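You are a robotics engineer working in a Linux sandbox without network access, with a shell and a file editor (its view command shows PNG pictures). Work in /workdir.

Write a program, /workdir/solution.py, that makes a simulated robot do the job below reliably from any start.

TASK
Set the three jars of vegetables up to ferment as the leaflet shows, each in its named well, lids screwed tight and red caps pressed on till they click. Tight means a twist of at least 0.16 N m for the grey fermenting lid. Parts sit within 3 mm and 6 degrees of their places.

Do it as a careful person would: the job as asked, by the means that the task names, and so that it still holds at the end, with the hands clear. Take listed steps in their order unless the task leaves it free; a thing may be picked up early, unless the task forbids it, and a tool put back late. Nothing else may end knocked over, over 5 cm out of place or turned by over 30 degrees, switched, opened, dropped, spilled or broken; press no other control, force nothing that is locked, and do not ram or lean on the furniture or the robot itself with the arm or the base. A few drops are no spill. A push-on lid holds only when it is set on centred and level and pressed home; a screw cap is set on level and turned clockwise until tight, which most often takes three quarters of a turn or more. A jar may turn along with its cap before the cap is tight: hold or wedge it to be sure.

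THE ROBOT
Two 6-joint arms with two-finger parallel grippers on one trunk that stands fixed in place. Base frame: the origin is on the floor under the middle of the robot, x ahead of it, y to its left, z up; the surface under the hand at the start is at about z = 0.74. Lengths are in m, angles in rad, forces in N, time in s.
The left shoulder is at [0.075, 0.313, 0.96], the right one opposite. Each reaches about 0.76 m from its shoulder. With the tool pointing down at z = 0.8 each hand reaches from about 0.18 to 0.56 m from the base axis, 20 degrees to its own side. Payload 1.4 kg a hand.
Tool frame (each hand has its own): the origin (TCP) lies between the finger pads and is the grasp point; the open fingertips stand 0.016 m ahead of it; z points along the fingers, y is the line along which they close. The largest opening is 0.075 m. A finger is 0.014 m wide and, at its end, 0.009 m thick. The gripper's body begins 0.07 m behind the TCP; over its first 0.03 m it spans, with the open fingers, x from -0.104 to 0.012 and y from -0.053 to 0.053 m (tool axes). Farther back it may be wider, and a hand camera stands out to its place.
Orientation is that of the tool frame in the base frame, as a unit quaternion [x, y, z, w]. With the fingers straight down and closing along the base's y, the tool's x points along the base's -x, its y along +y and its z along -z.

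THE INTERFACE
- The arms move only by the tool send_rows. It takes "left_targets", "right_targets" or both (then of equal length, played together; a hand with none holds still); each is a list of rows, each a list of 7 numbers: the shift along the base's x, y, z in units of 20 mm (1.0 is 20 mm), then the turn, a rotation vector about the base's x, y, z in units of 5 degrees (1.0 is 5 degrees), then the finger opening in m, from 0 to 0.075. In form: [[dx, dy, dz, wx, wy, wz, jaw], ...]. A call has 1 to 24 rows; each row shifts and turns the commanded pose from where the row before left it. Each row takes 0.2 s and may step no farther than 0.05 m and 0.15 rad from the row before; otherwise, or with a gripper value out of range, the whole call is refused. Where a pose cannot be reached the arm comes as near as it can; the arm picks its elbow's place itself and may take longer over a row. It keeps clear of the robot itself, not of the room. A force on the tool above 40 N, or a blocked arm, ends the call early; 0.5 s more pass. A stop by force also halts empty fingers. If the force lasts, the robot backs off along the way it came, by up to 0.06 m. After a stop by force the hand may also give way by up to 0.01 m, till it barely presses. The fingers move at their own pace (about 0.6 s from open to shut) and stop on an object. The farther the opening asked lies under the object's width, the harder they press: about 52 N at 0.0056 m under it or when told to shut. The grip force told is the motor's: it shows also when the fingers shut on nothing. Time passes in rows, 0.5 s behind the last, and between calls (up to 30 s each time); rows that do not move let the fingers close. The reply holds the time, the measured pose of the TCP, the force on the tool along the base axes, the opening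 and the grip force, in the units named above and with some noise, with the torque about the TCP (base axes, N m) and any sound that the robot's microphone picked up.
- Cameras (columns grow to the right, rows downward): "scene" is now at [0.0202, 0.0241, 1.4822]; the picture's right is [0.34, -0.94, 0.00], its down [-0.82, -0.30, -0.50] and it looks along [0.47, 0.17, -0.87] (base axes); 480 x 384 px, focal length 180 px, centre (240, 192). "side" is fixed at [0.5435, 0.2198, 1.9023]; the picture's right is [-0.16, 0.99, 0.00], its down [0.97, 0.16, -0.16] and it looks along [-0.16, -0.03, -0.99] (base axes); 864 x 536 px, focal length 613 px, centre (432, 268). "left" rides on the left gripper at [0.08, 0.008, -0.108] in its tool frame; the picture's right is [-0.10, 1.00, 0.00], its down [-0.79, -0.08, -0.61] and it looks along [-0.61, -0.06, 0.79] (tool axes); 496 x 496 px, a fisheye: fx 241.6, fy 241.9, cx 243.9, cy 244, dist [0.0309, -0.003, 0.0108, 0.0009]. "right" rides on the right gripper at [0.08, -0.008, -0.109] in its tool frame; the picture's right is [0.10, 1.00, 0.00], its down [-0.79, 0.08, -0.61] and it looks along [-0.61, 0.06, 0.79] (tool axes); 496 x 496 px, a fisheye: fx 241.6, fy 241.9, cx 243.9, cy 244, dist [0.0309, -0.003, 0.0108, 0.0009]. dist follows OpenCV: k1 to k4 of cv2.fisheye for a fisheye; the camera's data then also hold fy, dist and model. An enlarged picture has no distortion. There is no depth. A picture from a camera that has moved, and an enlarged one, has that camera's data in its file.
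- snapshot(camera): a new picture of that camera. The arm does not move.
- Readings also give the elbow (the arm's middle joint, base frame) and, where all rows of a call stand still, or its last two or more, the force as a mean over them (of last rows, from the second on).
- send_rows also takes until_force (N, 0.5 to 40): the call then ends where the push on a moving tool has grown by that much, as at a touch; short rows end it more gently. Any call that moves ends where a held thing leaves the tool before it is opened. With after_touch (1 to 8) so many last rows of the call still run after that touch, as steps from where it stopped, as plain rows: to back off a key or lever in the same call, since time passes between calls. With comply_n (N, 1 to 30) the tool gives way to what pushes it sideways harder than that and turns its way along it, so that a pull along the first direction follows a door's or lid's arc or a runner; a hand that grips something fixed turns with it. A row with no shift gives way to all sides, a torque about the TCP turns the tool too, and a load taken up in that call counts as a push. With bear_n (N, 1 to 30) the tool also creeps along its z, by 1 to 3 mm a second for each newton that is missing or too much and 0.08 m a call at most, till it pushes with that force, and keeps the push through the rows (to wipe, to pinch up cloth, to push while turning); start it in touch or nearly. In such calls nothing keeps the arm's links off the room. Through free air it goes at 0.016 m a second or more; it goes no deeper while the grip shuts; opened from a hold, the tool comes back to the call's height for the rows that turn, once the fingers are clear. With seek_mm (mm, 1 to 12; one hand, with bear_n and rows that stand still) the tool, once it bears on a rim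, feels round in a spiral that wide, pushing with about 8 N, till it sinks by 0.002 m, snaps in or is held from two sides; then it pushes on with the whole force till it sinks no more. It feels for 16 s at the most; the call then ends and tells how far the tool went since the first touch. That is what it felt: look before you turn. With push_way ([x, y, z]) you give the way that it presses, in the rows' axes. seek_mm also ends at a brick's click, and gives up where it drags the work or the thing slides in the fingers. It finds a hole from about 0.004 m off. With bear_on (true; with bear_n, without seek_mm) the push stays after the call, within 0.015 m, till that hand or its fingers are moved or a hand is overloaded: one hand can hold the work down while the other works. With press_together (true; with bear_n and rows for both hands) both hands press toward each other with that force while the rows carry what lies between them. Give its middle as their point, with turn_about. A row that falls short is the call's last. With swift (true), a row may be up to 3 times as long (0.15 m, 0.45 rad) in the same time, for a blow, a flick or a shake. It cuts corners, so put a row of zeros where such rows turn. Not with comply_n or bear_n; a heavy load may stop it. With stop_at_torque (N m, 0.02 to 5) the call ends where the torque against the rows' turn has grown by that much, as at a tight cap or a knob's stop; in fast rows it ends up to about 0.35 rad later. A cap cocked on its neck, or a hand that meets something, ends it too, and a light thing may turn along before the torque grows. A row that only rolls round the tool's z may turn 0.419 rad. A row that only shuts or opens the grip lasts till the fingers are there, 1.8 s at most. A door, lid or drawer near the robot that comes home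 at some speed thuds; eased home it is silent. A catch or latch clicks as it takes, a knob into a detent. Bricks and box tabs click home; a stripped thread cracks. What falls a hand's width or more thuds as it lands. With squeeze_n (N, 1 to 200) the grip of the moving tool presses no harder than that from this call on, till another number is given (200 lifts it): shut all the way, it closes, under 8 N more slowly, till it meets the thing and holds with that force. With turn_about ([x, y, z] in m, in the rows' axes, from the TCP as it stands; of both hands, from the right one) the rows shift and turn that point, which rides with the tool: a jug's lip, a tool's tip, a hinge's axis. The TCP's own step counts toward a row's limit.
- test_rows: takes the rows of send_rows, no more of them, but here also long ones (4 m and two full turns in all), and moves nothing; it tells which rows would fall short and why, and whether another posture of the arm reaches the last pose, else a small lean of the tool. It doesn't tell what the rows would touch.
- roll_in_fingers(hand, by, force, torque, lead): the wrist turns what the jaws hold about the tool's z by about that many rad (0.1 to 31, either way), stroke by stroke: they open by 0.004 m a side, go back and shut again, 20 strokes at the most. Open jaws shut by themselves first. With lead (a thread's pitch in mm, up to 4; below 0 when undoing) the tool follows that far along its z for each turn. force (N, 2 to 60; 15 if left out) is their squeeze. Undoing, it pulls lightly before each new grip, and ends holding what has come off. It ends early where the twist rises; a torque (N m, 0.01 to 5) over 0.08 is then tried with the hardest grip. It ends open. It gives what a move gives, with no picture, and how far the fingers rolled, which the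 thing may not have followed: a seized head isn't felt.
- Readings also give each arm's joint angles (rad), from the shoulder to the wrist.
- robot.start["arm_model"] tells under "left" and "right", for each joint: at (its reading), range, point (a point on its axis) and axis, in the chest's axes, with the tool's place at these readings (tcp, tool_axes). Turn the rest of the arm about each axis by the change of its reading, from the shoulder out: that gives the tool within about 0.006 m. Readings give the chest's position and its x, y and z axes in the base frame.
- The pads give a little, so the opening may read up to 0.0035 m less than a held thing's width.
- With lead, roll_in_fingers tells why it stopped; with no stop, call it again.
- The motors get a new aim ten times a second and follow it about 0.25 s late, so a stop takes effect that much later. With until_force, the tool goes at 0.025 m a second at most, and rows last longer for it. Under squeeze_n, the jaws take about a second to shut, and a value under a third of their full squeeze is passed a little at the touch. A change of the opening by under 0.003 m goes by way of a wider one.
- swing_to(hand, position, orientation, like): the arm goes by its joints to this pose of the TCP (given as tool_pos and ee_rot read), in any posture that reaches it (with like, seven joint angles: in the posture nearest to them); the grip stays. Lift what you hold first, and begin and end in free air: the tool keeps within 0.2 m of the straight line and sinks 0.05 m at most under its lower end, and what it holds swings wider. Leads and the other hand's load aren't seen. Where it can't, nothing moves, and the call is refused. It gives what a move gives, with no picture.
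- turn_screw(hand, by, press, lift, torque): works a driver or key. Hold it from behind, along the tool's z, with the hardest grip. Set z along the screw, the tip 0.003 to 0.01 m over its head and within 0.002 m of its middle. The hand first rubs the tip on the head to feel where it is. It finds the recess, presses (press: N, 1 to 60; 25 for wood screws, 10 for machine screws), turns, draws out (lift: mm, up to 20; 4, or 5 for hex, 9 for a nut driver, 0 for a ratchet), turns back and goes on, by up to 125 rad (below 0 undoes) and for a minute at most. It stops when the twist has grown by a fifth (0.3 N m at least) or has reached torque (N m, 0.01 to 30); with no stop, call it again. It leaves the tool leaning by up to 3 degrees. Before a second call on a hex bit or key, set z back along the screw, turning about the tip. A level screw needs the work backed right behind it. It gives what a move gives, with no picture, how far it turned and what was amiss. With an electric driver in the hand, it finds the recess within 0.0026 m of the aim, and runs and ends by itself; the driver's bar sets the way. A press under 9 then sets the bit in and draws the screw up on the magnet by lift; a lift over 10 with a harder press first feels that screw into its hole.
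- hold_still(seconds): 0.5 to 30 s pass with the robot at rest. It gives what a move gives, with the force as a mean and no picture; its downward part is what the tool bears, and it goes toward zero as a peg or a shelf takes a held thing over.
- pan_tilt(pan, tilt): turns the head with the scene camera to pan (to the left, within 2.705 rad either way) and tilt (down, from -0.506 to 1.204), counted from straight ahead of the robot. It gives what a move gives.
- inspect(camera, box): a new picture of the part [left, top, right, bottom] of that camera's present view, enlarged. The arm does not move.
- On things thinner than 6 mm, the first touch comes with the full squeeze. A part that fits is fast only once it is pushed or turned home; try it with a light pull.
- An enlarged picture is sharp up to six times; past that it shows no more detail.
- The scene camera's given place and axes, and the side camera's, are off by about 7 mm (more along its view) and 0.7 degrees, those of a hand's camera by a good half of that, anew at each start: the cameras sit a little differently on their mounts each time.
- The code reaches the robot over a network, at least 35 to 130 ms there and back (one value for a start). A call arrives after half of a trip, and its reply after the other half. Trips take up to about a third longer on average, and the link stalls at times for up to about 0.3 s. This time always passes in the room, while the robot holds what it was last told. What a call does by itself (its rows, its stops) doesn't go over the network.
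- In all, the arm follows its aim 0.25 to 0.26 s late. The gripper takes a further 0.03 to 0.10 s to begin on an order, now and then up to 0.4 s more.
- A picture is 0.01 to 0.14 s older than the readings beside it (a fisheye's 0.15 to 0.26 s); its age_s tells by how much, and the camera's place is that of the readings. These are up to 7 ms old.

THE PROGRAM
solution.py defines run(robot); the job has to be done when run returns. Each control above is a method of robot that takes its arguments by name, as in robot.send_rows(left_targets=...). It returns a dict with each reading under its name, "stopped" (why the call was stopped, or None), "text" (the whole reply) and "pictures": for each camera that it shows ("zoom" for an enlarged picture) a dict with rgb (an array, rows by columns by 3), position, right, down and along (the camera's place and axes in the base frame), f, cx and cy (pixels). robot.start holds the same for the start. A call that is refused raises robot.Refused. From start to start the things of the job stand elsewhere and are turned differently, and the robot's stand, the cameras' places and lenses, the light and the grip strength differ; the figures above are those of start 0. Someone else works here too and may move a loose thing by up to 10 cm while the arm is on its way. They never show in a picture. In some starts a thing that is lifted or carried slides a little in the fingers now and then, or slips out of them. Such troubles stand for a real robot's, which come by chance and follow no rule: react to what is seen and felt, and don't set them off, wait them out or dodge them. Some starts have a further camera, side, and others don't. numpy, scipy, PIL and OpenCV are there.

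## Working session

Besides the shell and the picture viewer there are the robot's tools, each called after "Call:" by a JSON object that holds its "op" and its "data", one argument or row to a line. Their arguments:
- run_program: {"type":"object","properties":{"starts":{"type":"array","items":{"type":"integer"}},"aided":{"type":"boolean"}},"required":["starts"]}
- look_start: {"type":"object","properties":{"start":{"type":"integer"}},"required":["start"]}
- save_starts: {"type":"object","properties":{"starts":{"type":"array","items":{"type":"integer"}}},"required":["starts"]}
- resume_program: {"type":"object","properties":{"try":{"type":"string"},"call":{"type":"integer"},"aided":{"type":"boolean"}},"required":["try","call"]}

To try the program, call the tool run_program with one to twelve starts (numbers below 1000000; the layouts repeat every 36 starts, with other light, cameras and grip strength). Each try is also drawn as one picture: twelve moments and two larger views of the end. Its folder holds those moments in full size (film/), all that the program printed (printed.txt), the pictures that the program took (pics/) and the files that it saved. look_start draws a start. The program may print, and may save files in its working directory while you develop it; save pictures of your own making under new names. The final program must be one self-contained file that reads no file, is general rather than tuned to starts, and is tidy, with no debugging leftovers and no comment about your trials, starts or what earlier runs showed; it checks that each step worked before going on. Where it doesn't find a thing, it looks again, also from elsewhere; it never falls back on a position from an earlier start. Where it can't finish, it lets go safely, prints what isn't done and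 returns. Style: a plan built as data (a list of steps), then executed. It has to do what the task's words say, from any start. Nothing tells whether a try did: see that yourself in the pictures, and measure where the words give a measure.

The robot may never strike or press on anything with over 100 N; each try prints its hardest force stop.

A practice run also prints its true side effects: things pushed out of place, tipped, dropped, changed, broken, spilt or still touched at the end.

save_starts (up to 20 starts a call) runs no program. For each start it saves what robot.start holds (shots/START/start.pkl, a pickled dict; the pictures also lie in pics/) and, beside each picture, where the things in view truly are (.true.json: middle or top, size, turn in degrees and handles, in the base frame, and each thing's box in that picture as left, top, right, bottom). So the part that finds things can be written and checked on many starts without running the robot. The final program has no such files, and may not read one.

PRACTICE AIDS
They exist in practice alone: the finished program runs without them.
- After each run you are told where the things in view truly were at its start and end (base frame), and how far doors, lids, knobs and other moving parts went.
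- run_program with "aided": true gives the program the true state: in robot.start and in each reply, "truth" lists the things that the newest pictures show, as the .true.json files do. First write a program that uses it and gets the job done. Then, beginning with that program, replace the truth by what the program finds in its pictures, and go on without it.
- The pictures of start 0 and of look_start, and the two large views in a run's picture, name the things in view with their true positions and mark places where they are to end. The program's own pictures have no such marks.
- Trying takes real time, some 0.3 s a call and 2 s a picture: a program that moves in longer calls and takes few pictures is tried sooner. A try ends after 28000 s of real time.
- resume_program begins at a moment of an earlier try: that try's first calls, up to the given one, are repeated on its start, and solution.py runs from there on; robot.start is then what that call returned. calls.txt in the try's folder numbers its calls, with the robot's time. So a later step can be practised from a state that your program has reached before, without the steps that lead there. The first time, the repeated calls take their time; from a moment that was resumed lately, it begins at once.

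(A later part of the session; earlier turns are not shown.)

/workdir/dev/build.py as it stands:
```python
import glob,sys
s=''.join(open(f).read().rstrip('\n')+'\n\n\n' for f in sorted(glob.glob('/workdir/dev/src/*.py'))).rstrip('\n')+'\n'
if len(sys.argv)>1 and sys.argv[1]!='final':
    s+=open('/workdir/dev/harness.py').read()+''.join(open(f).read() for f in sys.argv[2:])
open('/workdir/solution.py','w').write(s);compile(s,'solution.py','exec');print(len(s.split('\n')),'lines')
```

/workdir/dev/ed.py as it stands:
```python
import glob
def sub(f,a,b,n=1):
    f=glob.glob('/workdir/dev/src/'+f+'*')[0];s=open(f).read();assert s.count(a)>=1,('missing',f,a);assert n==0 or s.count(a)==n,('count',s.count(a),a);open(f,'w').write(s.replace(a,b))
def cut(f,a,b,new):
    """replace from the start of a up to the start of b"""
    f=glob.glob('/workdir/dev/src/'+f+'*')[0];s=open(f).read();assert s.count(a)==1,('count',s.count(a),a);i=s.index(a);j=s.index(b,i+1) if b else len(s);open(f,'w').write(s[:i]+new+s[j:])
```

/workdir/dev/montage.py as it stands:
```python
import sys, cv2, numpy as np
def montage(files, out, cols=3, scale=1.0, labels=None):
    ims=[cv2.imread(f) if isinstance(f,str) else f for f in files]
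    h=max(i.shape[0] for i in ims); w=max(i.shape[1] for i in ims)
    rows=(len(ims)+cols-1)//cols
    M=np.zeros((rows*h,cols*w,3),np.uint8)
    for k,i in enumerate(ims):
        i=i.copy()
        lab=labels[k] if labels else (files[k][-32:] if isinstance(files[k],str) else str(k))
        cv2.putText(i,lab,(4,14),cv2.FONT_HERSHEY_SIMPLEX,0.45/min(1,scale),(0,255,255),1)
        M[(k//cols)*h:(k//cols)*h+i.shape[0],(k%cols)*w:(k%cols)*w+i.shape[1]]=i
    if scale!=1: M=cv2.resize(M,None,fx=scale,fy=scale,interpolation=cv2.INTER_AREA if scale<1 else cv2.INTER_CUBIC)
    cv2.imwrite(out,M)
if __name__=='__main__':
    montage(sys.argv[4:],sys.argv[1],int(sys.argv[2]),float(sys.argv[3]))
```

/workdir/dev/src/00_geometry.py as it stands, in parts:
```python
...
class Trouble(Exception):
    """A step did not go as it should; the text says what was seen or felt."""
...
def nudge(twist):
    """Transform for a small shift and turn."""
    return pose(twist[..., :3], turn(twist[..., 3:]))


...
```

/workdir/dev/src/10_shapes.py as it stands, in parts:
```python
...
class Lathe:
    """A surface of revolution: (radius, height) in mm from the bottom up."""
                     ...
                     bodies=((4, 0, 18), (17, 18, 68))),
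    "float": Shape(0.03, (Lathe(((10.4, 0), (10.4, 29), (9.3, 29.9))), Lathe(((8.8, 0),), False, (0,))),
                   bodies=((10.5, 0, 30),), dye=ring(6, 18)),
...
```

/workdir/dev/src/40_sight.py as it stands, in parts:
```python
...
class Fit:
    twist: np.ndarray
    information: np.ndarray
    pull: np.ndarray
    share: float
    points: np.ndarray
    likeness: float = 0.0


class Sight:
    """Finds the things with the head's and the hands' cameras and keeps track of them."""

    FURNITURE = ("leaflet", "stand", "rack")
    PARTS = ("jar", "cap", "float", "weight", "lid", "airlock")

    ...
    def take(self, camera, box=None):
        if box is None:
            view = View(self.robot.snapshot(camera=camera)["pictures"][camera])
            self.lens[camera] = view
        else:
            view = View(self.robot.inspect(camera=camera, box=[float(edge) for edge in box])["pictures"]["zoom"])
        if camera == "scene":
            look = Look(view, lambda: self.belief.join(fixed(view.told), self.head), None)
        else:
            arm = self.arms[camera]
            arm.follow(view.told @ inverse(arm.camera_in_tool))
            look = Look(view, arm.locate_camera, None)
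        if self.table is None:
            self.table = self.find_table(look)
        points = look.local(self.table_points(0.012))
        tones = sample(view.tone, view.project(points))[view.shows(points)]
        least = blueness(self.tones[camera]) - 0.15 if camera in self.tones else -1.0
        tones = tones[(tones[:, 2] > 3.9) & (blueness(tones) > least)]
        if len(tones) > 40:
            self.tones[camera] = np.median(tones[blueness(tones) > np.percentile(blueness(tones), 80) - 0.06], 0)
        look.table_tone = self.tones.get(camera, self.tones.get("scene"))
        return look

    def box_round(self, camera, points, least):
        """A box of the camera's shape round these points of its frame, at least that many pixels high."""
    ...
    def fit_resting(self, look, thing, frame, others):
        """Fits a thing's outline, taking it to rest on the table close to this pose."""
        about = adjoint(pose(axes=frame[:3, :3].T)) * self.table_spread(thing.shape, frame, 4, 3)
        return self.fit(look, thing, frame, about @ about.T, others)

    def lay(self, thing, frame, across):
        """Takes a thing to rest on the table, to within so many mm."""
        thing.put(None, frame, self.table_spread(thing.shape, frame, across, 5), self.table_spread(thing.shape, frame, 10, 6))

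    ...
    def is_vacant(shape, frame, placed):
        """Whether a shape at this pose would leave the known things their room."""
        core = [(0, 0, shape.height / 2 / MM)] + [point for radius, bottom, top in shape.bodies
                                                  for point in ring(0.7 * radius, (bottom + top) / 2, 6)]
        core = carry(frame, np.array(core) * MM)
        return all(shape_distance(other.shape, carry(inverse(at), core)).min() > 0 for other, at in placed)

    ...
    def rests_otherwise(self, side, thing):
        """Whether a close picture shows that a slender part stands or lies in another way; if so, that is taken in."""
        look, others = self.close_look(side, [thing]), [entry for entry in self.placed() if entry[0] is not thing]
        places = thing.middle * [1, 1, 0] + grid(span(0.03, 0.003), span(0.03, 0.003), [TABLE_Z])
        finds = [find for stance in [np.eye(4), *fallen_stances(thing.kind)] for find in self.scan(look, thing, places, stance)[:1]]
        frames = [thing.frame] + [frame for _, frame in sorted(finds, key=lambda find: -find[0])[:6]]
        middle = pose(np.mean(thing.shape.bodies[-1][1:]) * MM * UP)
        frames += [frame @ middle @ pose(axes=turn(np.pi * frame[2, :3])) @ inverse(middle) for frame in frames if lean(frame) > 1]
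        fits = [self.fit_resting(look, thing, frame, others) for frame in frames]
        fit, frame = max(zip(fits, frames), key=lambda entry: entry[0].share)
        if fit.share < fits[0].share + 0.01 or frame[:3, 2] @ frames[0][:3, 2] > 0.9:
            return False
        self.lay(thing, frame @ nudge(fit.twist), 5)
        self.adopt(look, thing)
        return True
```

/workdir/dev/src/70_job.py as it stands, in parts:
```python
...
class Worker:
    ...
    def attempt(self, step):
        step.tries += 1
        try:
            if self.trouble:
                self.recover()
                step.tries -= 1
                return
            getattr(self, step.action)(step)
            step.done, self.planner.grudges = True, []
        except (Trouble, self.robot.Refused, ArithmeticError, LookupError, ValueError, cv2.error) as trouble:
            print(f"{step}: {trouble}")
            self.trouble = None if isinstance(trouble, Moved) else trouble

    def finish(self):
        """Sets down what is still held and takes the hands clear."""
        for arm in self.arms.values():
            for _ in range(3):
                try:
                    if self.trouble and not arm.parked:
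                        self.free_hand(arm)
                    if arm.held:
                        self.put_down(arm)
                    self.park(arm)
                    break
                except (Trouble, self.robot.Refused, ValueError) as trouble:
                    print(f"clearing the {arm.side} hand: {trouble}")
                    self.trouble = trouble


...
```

```bash
cd /workdir/runs; for r in 025_start11 025_start13 025_start14 025_start5; do echo == $r; grep -n -A14 "FOUND float.*lean 90" $r/log.txt | grep -E "look|PICK|FOUND|TROUBLE" | cut -c1-150 | head -8; done
```

```text
== 025_start11
242:  FOUND float [385.2 53.9 750.5] lean 90 [0.2 1.0 0.0] share 1.00 [1.2 -0.1 0.5]
244-TROUBLE Trouble('no float is within reach') at ['fit:2082', 'fetch:2074']
249-  look 223 lea:0.97[-0.2 0.0 0.2] sta:0.89[0.0 0.0 -0.0] rac:1.00[-0.0 0.0 0.0]  sta-true[0.3 0.7 0.1] lean 0.1/0
250-  look 229 rac:1.00 cap:1.00 cap:0.97 cap:0.98 flo:1.00 flo:0.70 flo:0.97 lid:0.88 air:0.79 
251-  look 229 lea:0.97 sta:0.94 wel:0.99 wel:0.87 wel:0.98 flo:0.69 flo:0.99 wei:0.79 wei:0.84 lid:0.91 lid:0.94 lid:0.89 air:0.69 air:0.72 air:0.77 
252-  look 229 sta:0.94 wel:0.99 jar:0.73 jar:0.75 wei:0.85 wei:0.85 wei:0.84 
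253-  look 229 lea:1.00 rac:1.00 cap:1.00 cap:1.00 cap:1.00 flo:1.00 lid:0.92 
254-  look 229 lea:0.87 sta:0.99 rac:1.00 wel:1.00 jar:0.83 lid:0.94 lid:0.92 lid:0.89 air:0.79 
== 025_start13
231:  FOUND float [341.9 -238.1 750.5] lean 90 [-0.9 -0.4 -0.0] share 1.00 [-12.1 -9.1 -0.5]
233-PICK float right at[341.9 -238.1 750.5] cost 6.15 tilt 78 short 0 place ('[465.0 -285.0 750.5]', '[-1.0 0.0 0.0]')
235-  look 209 flo:1.00 cap:0.99 wei:0.88 
236-  look 210 flo:1.00[0.5 -0.2 -0.3]  flo-true[-11.9 -9.1 -0.5] lean 89.9/90
238-  look 213 flo:0.91[0.7 -0.3 -0.7]  flo-true[-11.9 -9.2 -0.5] lean 89.8/90
243-  look 218 cap:0.98 cap:0.99 flo:1.00 flo:0.84 air:0.65 
244-  look 219 flo:0.95[-0.3 -0.3 -0.3]  flo*-true[-10.9 -9.6 0.5] lean 89.4/91
== 025_start14
233:  FOUND float [324.9 -273.5 750.4] lean 90 [-0.2 1.0 0.0] share 0.99 [-3.1 -0.5 -0.6]
234-TROUBLE Moved('the float is not where it was') at ['fit:2082', 'fetch:2070', 'pick:1881', 'check_loose:1823']
237-PICK float left at[324.9 -273.5 750.4] cost 2.67 tilt 40 short 0 place ('[315.0 560.0 740.0]', '[0.0 0.0 1.0]')
239-  look 208 flo:0.84 cap:1.00 air:0.59 air:0.62 
240-  look 209 flo:0.93[-0.3 2.0 0.7]  flo-true[-3.4 0.4 -0.5] lean 89.9/90
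243-  look 213 flo:0.70[-0.0 -0.1 -1.5]  flo-true[-3.4 0.3 -0.5] lean 89.9/90
== 025_start5
195:  FOUND float [328.3 -160.1 750.5] lean 90 [-0.8 0.7 0.0] share 0.83 [-4.7 -1.1 0.5]
197-TROUBLE Trouble('no float is within reach') at ['fit:2082', 'fetch:2074']
202-  look 182 lea:0.96[-0.1 -0.1 0.3] sta:0.91[-0.0 -0.0 0.0] rac:0.97[0.1 0.1 0.0]  sta-true[-1.6 -0.2 -0.3] lean 0.1/0
203-  look 188 sta:0.92 rac:1.00 wel:1.00 cap:0.97 cap:1.00 flo:1.00 flo:1.00 flo:0.75 lid:0.92 air:0.81 air:0.72 
204-  look 188 lea:1.00 sta:0.92 wel:1.00 wel:0.91 wel:0.99 jar:0.83 cap:0.97 wei:0.92 wei:0.87 lid:0.86 lid:0.70 lid:0.91 air:0.85 
205-  look 188 jar:0.66 jar:0.84 wei:0.73 wei:0.93 wei:0.93 
206-  look 188 lea:1.00 rac:1.00 cap:0.97 flo:1.00 air:0.82 
207-  look 188 lea:0.93 sta:0.99 rac:1.00 wel:1.00 lid:0.90 lid:0.73 lid:0.90 air:0.90 
```

```bash
cd /workdir/runs; python /workdir/dev/montage.py /workdir/dev/m.png 4 0.5 025_start13/ov/0210.jpg 025_start13/ov/0213.jpg 025_start14/ov/0209.jpg 025_start14/ov/0213.jpg; ls 025_start13/ov | sed -n '/020[89]/,/022/p' | tr '\n' ' '
```

```text
0209.jpg 0210.jpg 0213.jpg 0218.jpg 0219.jpg 0224.jpg 
```

View /workdir/dev/m.png

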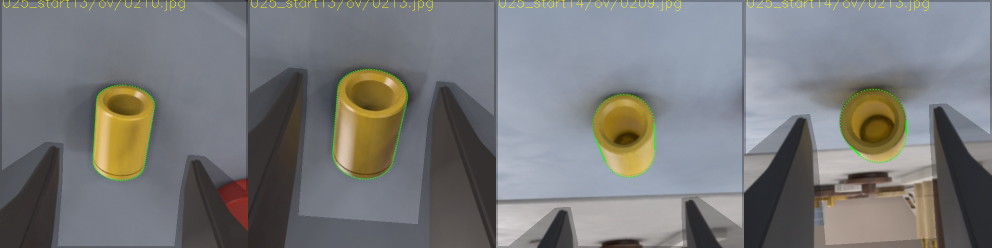

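```bash
cd /workdir/dev; cat > /tmp/e.py <<'E'
import sys;sys.path.insert(0,'/workdir/dev')
from ed import *
sub('10','Lathe(((8.8, 0),), False, (0,))','Lathe(((6.5, 0),), False, (0,))')
cut('40','        fits = [self.fit_resting(look, thing, frame, others) for frame in frames]','        self.lay(thing, frame @ nudge(fit.twist), 5)','''        frames = frames[:1] + [frame for frame in frames[1:] if self.is_vacant(thing.shape, frame, others)]
        fits = [self.fit_resting(look, thing, frame, others) for frame in frames]
        fit, frame = max(zip(fits, frames), key=lambda entry: entry[0].evidence)
        if fit.evidence < max(1.05 * fits[0].evidence, 20) or frame[:3, 2] @ frames[0][:3, 2] > 0.9:
            return False
''')
sub('40','''    likeness: float = 0.0

''','''    likeness: float = 0.0

    @property
    def evidence(self):
        """How many more of the outline's points fit than miss."""
        return len(self.points) * (2 * self.share - 1)

''')
sub('40','''        look.table_tone = self.tones.get(camera, self.tones.get("scene"))
''','''        look.table_tone = self.tones.get(camera, self.tones.get("scene"))
        if look.table_tone is None:
            raise Trouble("the table is not in view")
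''')
sub('70','except (Trouble, self.robot.Refused, ArithmeticError, LookupError, ValueError, cv2.error) as trouble:','except Exception as trouble:')
sub('70','except (Trouble, self.robot.Refused, ValueError) as trouble:','except Exception as trouble:')
E
python /tmp/e.py && python build.py dev && cat src/50_arm.py src/30_belief.py | head -340
```

```text
2352 lines
# ---------------------------------------------------------------------------- moving

WIDE_OPEN = 0.075
GRASP_POINT = np.array([0.0, 0.0, 0.011])


class Arm(ArmModel):
    """Drives one arm, leading each joint by as much as friction and weight hold it back."""

    FRICTION = np.array([0.07, 0.25, 0.1, 0.45, 0.45, 0.45]) * DEG
    STIFFNESS = np.array([300.0, 290.0, 290.0, 12.0, 12.0, 8.0])
    SAG_CHANGE = np.r_[np.array([0.08, 0.15, 0.15, 0.3, 0.25, 0.2]) * DEG, [0.7 * MM] * 3]
    JITTER = 0.8 * MM

    def __init__(self, robot, belief, side):
        super().__init__(belief, side, robot.start)
        self.robot, self.reply = robot, robot.start
        self.aim = self.read_tool(robot.start)
        self.sag, self.sag_cov = np.zeros(9), 4 * np.diag(self.SAG_CHANGE ** 2)
        self.jaw, self.held, self.part = WIDE_OPEN, None, None
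        self.aim_lost = self.parked = self.clicked = False

    def send(self, aims):
        """Sends the commanded pose through these poses."""
        for first in range(0, len(aims), 24):
            poses = np.concatenate([[self.aim], aims[first:first + 24]])
            turns = rotvec_of(poses[1:, :3, :3] @ np.swapaxes(poses[:-1, :3, :3], 1, 2))
            rows = np.c_[np.diff(poses[:, :3, 3], axis=0) / 0.02, turns / (5 * DEG), np.full(len(turns), self.jaw)]
            self.reply = self.robot.send_rows(**{self.side + "_targets": rows.round(7).tolist()})
            self.aim, self.opening = poses[-1], self.reply[self.side + "_grip_width"]
            self.follow(self.read_tool(self.reply))
            self.clicked |= any(sound in self.reply["text"].lower() for sound in ("click", "snap"))
            if self.reply["stopped"] or "out of reach" in self.reply["text"]:
                self.aim, self.aim_lost = self.aim_for(self.joints), True
                raise Hindered(f"the {self.side} arm was stopped: {self.reply['stopped'] or 'out of reach'}")

    def aim_for(self, joints):
        """The pose to command for these joints: they sag, and the tool as a whole stays a little off."""
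        joints = np.clip(joints + self.sag[:6], JOINT_LOW - JOINT_SPARE, JOINT_HIGH + JOINT_SPARE)
        return pose(self.sag[6:]) @ chain(self.side, joints)[2]

    def grip(self, jaw):
        self.jaw = float(jaw)
        self.send([self.aim])
        self.sag_cov += np.diag(self.SAG_CHANGE ** 2) / 2

    def slopes(self, joints, point):
        """How a point of the tool moves, and the tool turns, with each joint: (..., joint, 6)."""
        points, axes, tool = chain(self.side, joints)
        return np.concatenate([np.cross(axes, (tool @ [*point, 1])[..., None, :3] - points), axes], -1)

    def straining(self, joints, press):
        """How far the joints must be led for the hand to press straight down with this force."""
        return -np.asarray(press)[..., None] * self.slopes(joints + self.bent(joints), GRASP_POINT)[..., 2] / self.STIFFNESS

    def paced(self, corners, pace):
        """Joints row by row along these corners, starting and ending gently."""
        corners = np.array([self.joints, *corners])
        fine = np.concatenate([np.linspace(a, b, 12, endpoint=False) for a, b in zip(corners, corners[1:])] + [corners[-1:]])
        shifts = norm(np.diff(chain(self.side, fine)[2][:, :3, 3], axis=0), axis=1)
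        rows = np.r_[0, np.cumsum(np.maximum(shifts / pace, abs(np.diff(fine, axis=0)).sum(1) / min(5 * pace, 0.13)))]
        count = int(np.ceil(rows[-1] + 1.5))
        weights = np.minimum(np.minimum(0.45 * np.arange(1, count + 1), 0.25 * np.arange(count, 0, -1) ** 1.3), 1.0)
        while weights.sum() < rows[-1]:
            weights = np.insert(weights, len(weights) // 2, 1.0)
        marks = np.cumsum(weights) / weights.sum() * rows[-1]
        return np.stack([np.interp(marks, rows, column) for column in fine.T], 1)

    def drive(self, path, free=True, press=0.0):
        """Plays joints row by row, pressing straight down with this force (one, or one for each row).

        In free air, what is left over corrects the later commands.
        """
        path = np.clip(path, JOINT_LOW - JOINT_SPARE / 2, JOINT_HIGH + JOINT_SPARE / 2)
        start, resting, sense, commands = self.joints, self.joints, np.zeros(6), []
        for joints in path:
            ahead = joints - resting
            moves = (abs(ahead) > 0.25 * self.FRICTION) | (ahead * sense > 1e-5)
            sense, resting = np.where(moves, np.sign(ahead), sense), np.where(moves, joints, resting)
            commands.append(resting + self.FRICTION * sense)
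        commands = np.array(commands) + self.straining(path, press)
        aimed = solve_joints(self.side, pose(-self.sag[6:]) @ self.aim) - self.sag[:6]
        ramp = np.linspace(aimed, commands[0], int(abs(commands[0] - aimed).sum() / 0.14) + 2)[1:]
        self.parked = False
        self.send(self.aim_for(np.r_[ramp, commands[1:], commands[-1:]]))
        if free and norm((chain(self.side, path[-1])[2] - chain(self.side, self.joints)[2])[:3, 3]) > 0.02 + 0.03 * self.aim_lost:
            if norm(self.felt()[0]) < 10:
                self.aim, self.aim_lost = self.aim_for(self.joints), True
            raise Hindered(f"the {self.side} arm did not get where it should")
        if free and self.aim_lost:
            self.aim, self.aim_lost = self.aim_for(self.joints + self.FRICTION * sense), False
        elif free:
            self.learn_sag(resting - self.joints, sense != 0, norm(resting - start))

    def learn_sag(self, miss, moved, way):
        per_shift = np.linalg.pinv(self.slopes(self.joints, np.zeros(3)).T)[:, :3]
        slopes = np.c_[np.eye(6), per_shift]
        noise = per_shift @ per_shift.T * self.JITTER ** 2 + np.diag((0.4 * self.FRICTION + ~moved) ** 2)
        self.sag_cov += np.diag(self.SAG_CHANGE ** 2) * min(0.03 + way, 1.0)
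        gain = self.sag_cov @ slopes.T @ np.linalg.inv(slopes @ self.sag_cov @ slopes.T + noise)
        self.sag += gain @ miss.clip(-0.03, 0.03)
        self.sag_cov -= gain @ slopes @ self.sag_cov

    def travel(self, corners, pace=0.04):
        self.drive(self.paced(corners, pace))

    def line_to(self, tool):
        """Joints along the straight way to a true tool pose."""
        here = self.frame
        shares = np.linspace(0, 1, 5)[1:, None]
        axes = turn(shares * rotvec_of(tool[:3, :3] @ here[:3, :3].T)) @ here[:3, :3]
        corners = self.joints_for(pose(here[:3, 3] + shares * (tool - here)[:3, 3], axes))
        if joint_room(corners).min() < -0.08:
            raise Hindered(f"the {self.side} arm does not reach")
        return corners

    def glide(self, tool, pace=0.012, free=True):
        """Moves straight to a true tool pose."""
        self.drive(self.paced(self.line_to(tool), pace), free)

    def rise(self, height):
        """Lifts the hand straight up, as far as it reaches."""
        tools = raised(self.frame, np.linspace(height, 0, 8, endpoint=False))
        able = joint_room(self.joints_for(tools)) > -0.03
        if able.any():
            self.glide(tools[able.argmax()])

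    def shift(self, way, point, free=True):
        """Shifts a point of the tool a little with the stiff joints alone; the wrist stays put."""
        slopes = self.slopes(self.joints + self.bent(self.joints), point)[:3, :3]
        step = np.linalg.solve(slopes @ slopes.T + 0.015 ** 2 * np.eye(3), slopes @ way)
        shares = np.linspace(0, 1, int(norm(way) / 0.004) + 2)[1:, None]
        self.drive(self.joints + shares * np.r_[step, 0, 0, 0], free)

    def settle(self, tool, point, within):
        """Corrects until a point of the tool is where this pose would have it; gives what is left."""
        if norm(rotvec_of(tool[:3, :3] @ self.frame[:3, :3].T)) > 1.2 * DEG:
            self.glide(tool)
        for _ in range(3):
            miss = carry(tool - self.frame, point)
            if norm(miss * [1, 1, 0.6]) < within:
                break
            self.shift(miss, point)
        return norm(carry(tool - self.frame, point))

    def bear(self, force, joints):
        """Presses straight down from these joints, at which the hand just touches."""
        self.drive([joints] * 3, False, np.linspace(force / 2, force, 3))

    def rest(self):
        """Takes the strain off a hand whose load touches something."""
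        for _ in range(3):
            self.drive([self.joints], False)
            if norm(self.felt()[0]) < 6:
                break

    def felt(self):
        """The force on the tool and the torque about its grasp point."""
        force = np.array(self.reply[self.side + "_wrist_force"])
        return force, self.reply[self.side + "_torque"] - np.cross(self.frame[:3, :3] @ GRASP_POINT, force)

    def doubt(self, joints, thing):
        """How far off the tool may be at these joints, against a thing."""
        return np.sqrt(np.trace(self.belief.spread(relative(self.locate(joints), thing.locate())[1][:3])))


# ---------------------------------------------------------------------------- what is known

class Belief:
    """One Gaussian over all small unknowns: errors of arms and cameras, places of things."""

    SIZE = 320

    def __init__(self):
        self.mean, self.cov, self.used = np.zeros(self.SIZE), np.zeros((self.SIZE, self.SIZE)), 0

    def add(self, spread):
        part = slice(self.used, self.used + len(spread))
        self.used = part.stop
        self.loosen(part, spread, keep=0.0)
        return part

    def loosen(self, part, spread, keep=1.0):
        """Keeps a share of what is known of a part, and adds this spread to it."""
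        self.mean[part] *= keep
        self.cov[part] *= keep
        self.cov[:, part] *= keep
        self.cov[part, part] += np.diag(np.square(spread))

    def spread(self, slopes):
        return slopes @ self.cov @ slopes.T

    def absorb(self, slopes, information, pull):
        """Takes in a measurement of slopes @ error, given as an information matrix and vector."""
        shared = self.cov @ slopes.T
        gain = shared @ np.linalg.inv(np.eye(len(pull)) + information @ slopes @ shared)
        self.mean += gain @ pull
        self.cov -= gain @ information @ shared.T
        self.cov = (self.cov + self.cov.T) / 2

    def join(self, located, part):
        """Appends a part's small shift and turn to a (pose, slopes) pair."""
        frame, slopes = located[0] @ nudge(self.mean[part]), located[1].copy()
        slopes[:, part] += adjoint(frame)
        return frame, slopes


def fixed(frame):
    return frame, np.zeros((6, Belief.SIZE))


def shifted(located, frame):
    return located[0] @ frame, located[1]


def relative(located, base):
    """Pose of one frame in another, and the slopes of its twist in its own axes."""
    return inverse(base[0]) @ located[0], adjoint(inverse(located[0])) @ (located[1] - base[1])


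def spreads(across, up, tilt, twirl=0.0):
    """Spread of a pose, from mm and degrees."""
    return np.array([across * MM, across * MM, up * MM, tilt * DEG, tilt * DEG, twirl * DEG])


class Thing:
    """Something on the table, on another thing or in a hand."""

    def __init__(self, belief, kind, colour=None):
        self.belief, self.kind, self.colour, self.shape = belief, kind, colour or kind, SHAPES[kind]
        self.part = belief.add(np.zeros(6))
        self.parent, self.pivot, self.rest = None, np.eye(4), np.eye(4)
        self.known, self.home, self.play = False, False, np.zeros(6)
        self.last_seen, self.match = np.zeros(3), 1.0

    def put(self, parent, seat, spread, play, pivot=None):
        """Takes it to be at seat in the parent's frame, to within spread, or play if it is disturbed.

        Both are about pivot, in that frame's axes.
        """
        self.parent, self.known, self.home, self.play = parent, True, False, play
        self.pivot = pose(seat[:3, 3] if pivot is None else pivot)
        self.rest = inverse(self.pivot) @ seat
        self.belief.loosen(self.part, spread, keep=0.0)

    def locate(self):
        base = self.parent.locate() if self.parent else fixed(np.eye(4))
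        return shifted(self.belief.join(shifted(base, self.pivot), self.part), self.rest)

    @property
    def frame(self):
        return self.locate()[0]

    @property
    def middle(self):
        return (self.frame @ [0, 0, self.shape.height / 2, 1])[:3]

    def is_known(self):
        return self.known and (not isinstance(self.parent, Thing) or self.parent.is_known())

    def in_hand(self):
        return isinstance(self.parent, ArmModel)

    def is_loose(self):
        return self.known and self.parent is None and not self.shape.prism


class ArmModel:
    """Where a hand and its camera truly are, given the motors' readings."""

    WANDER = spreads(1.2, 1.2, 0.25, 0.25)
    USUAL_LEVERS = np.array([0.0, 0.42, 0.26, 0.03, 0.0, 0.0])

    def __init__(self, belief, side, start):
        self.belief, self.side = belief, side
        self.offsets = belief.add(np.full(6, 0.045))
        self.flex = belief.add([0.0, 0.04, 0.06, 0.06, 0.06, 0.0])
        self.foot = belief.add(spreads(8, 8, 0.6))
        self.wander = belief.add(self.WANDER)
        self.mount = belief.add(spreads(4, 9, 0.4, 0.4))
        self.camera_in_tool = inverse(self.read_tool(start)) @ View(start["pictures"][side]).told
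        self.joints = solve_joints(side, self.read_tool(start))
        self.opening = start[side + "_grip_width"]

    def read_tool(self, reply):
        axes = Rotation.from_quat(reply[self.side + "_ee_rot"]).as_matrix()
        return pose(reply[self.side + "_tool_pos"], axes)

    def follow(self, told_tool):
        """Takes a new reading; what the model leaves out changes with the way gone."""
        joints = solve_joints(self.side, told_tool)
        keep = np.exp(-norm(joints - self.joints))
        self.belief.loosen(self.wander, self.WANDER * np.sqrt(1 - keep ** 2), keep)
        self.joints = joints

    def levers(self, joints):
        """The lever of the hand's weight about each joint, less the usual one."""
        points, axes, tool = chain(self.side, joints)
        mass = (tool @ [-0.04, 0, -0.1, 1])[..., None, :3]
        return (axes * np.cross(UP, mass - points)).sum(-1) - self.USUAL_LEVERS

    def bent(self, joints):
        return self.belief.mean[self.offsets] + self.belief.mean[self.flex] * self.levers(joints)

    def foot_error(self):
        foot = pose(ARM_FOOT[self.side])
        return shifted(self.belief.join(fixed(foot), self.foot), inverse(foot))

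    def links_at(self, joints):
        """True joint points and tool pose for these readings."""
        foot = self.foot_error()[0]
        points, _, tool = chain(self.side, joints + self.bent(joints))
        return carry(foot, points), foot @ tool @ nudge(self.belief.mean[self.wander])

    def joints_for(self, tool):
        """Readings at which the tool truly has this pose."""
        plain = inverse(self.foot_error()[0]) @ tool @ inverse(nudge(self.belief.mean[self.wander]))
        true = solve_joints(self.side, plain)
        joints = true - self.bent(true - self.bent(true - self.belief.mean[self.offsets]))
        joints[..., 2] = np.where(true[..., 2] < FOREARM_BEND + 0.1, 0.0, joints[..., 2])
        return joints

    def locate(self, joints=None):
        joints = self.joints if joints is None else joints
        foot, slopes = self.foot_error()
        points, axes, tool = chain(self.side, joints + self.bent(joints))
        slopes[:, self.offsets] = adjoint(foot) @ np.c_[np.cross(points, axes), axes].T
        slopes[:, self.flex] = slopes[:, self.offsets] * self.levers(joints)
        return self.belief.join((foot @ tool, slopes), self.wander)

    def locate_camera(self):
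        return self.belief.join(shifted(self.locate(), self.camera_in_tool), self.mount)

    @property
    def frame(self):
        return self.locate()[0]
```

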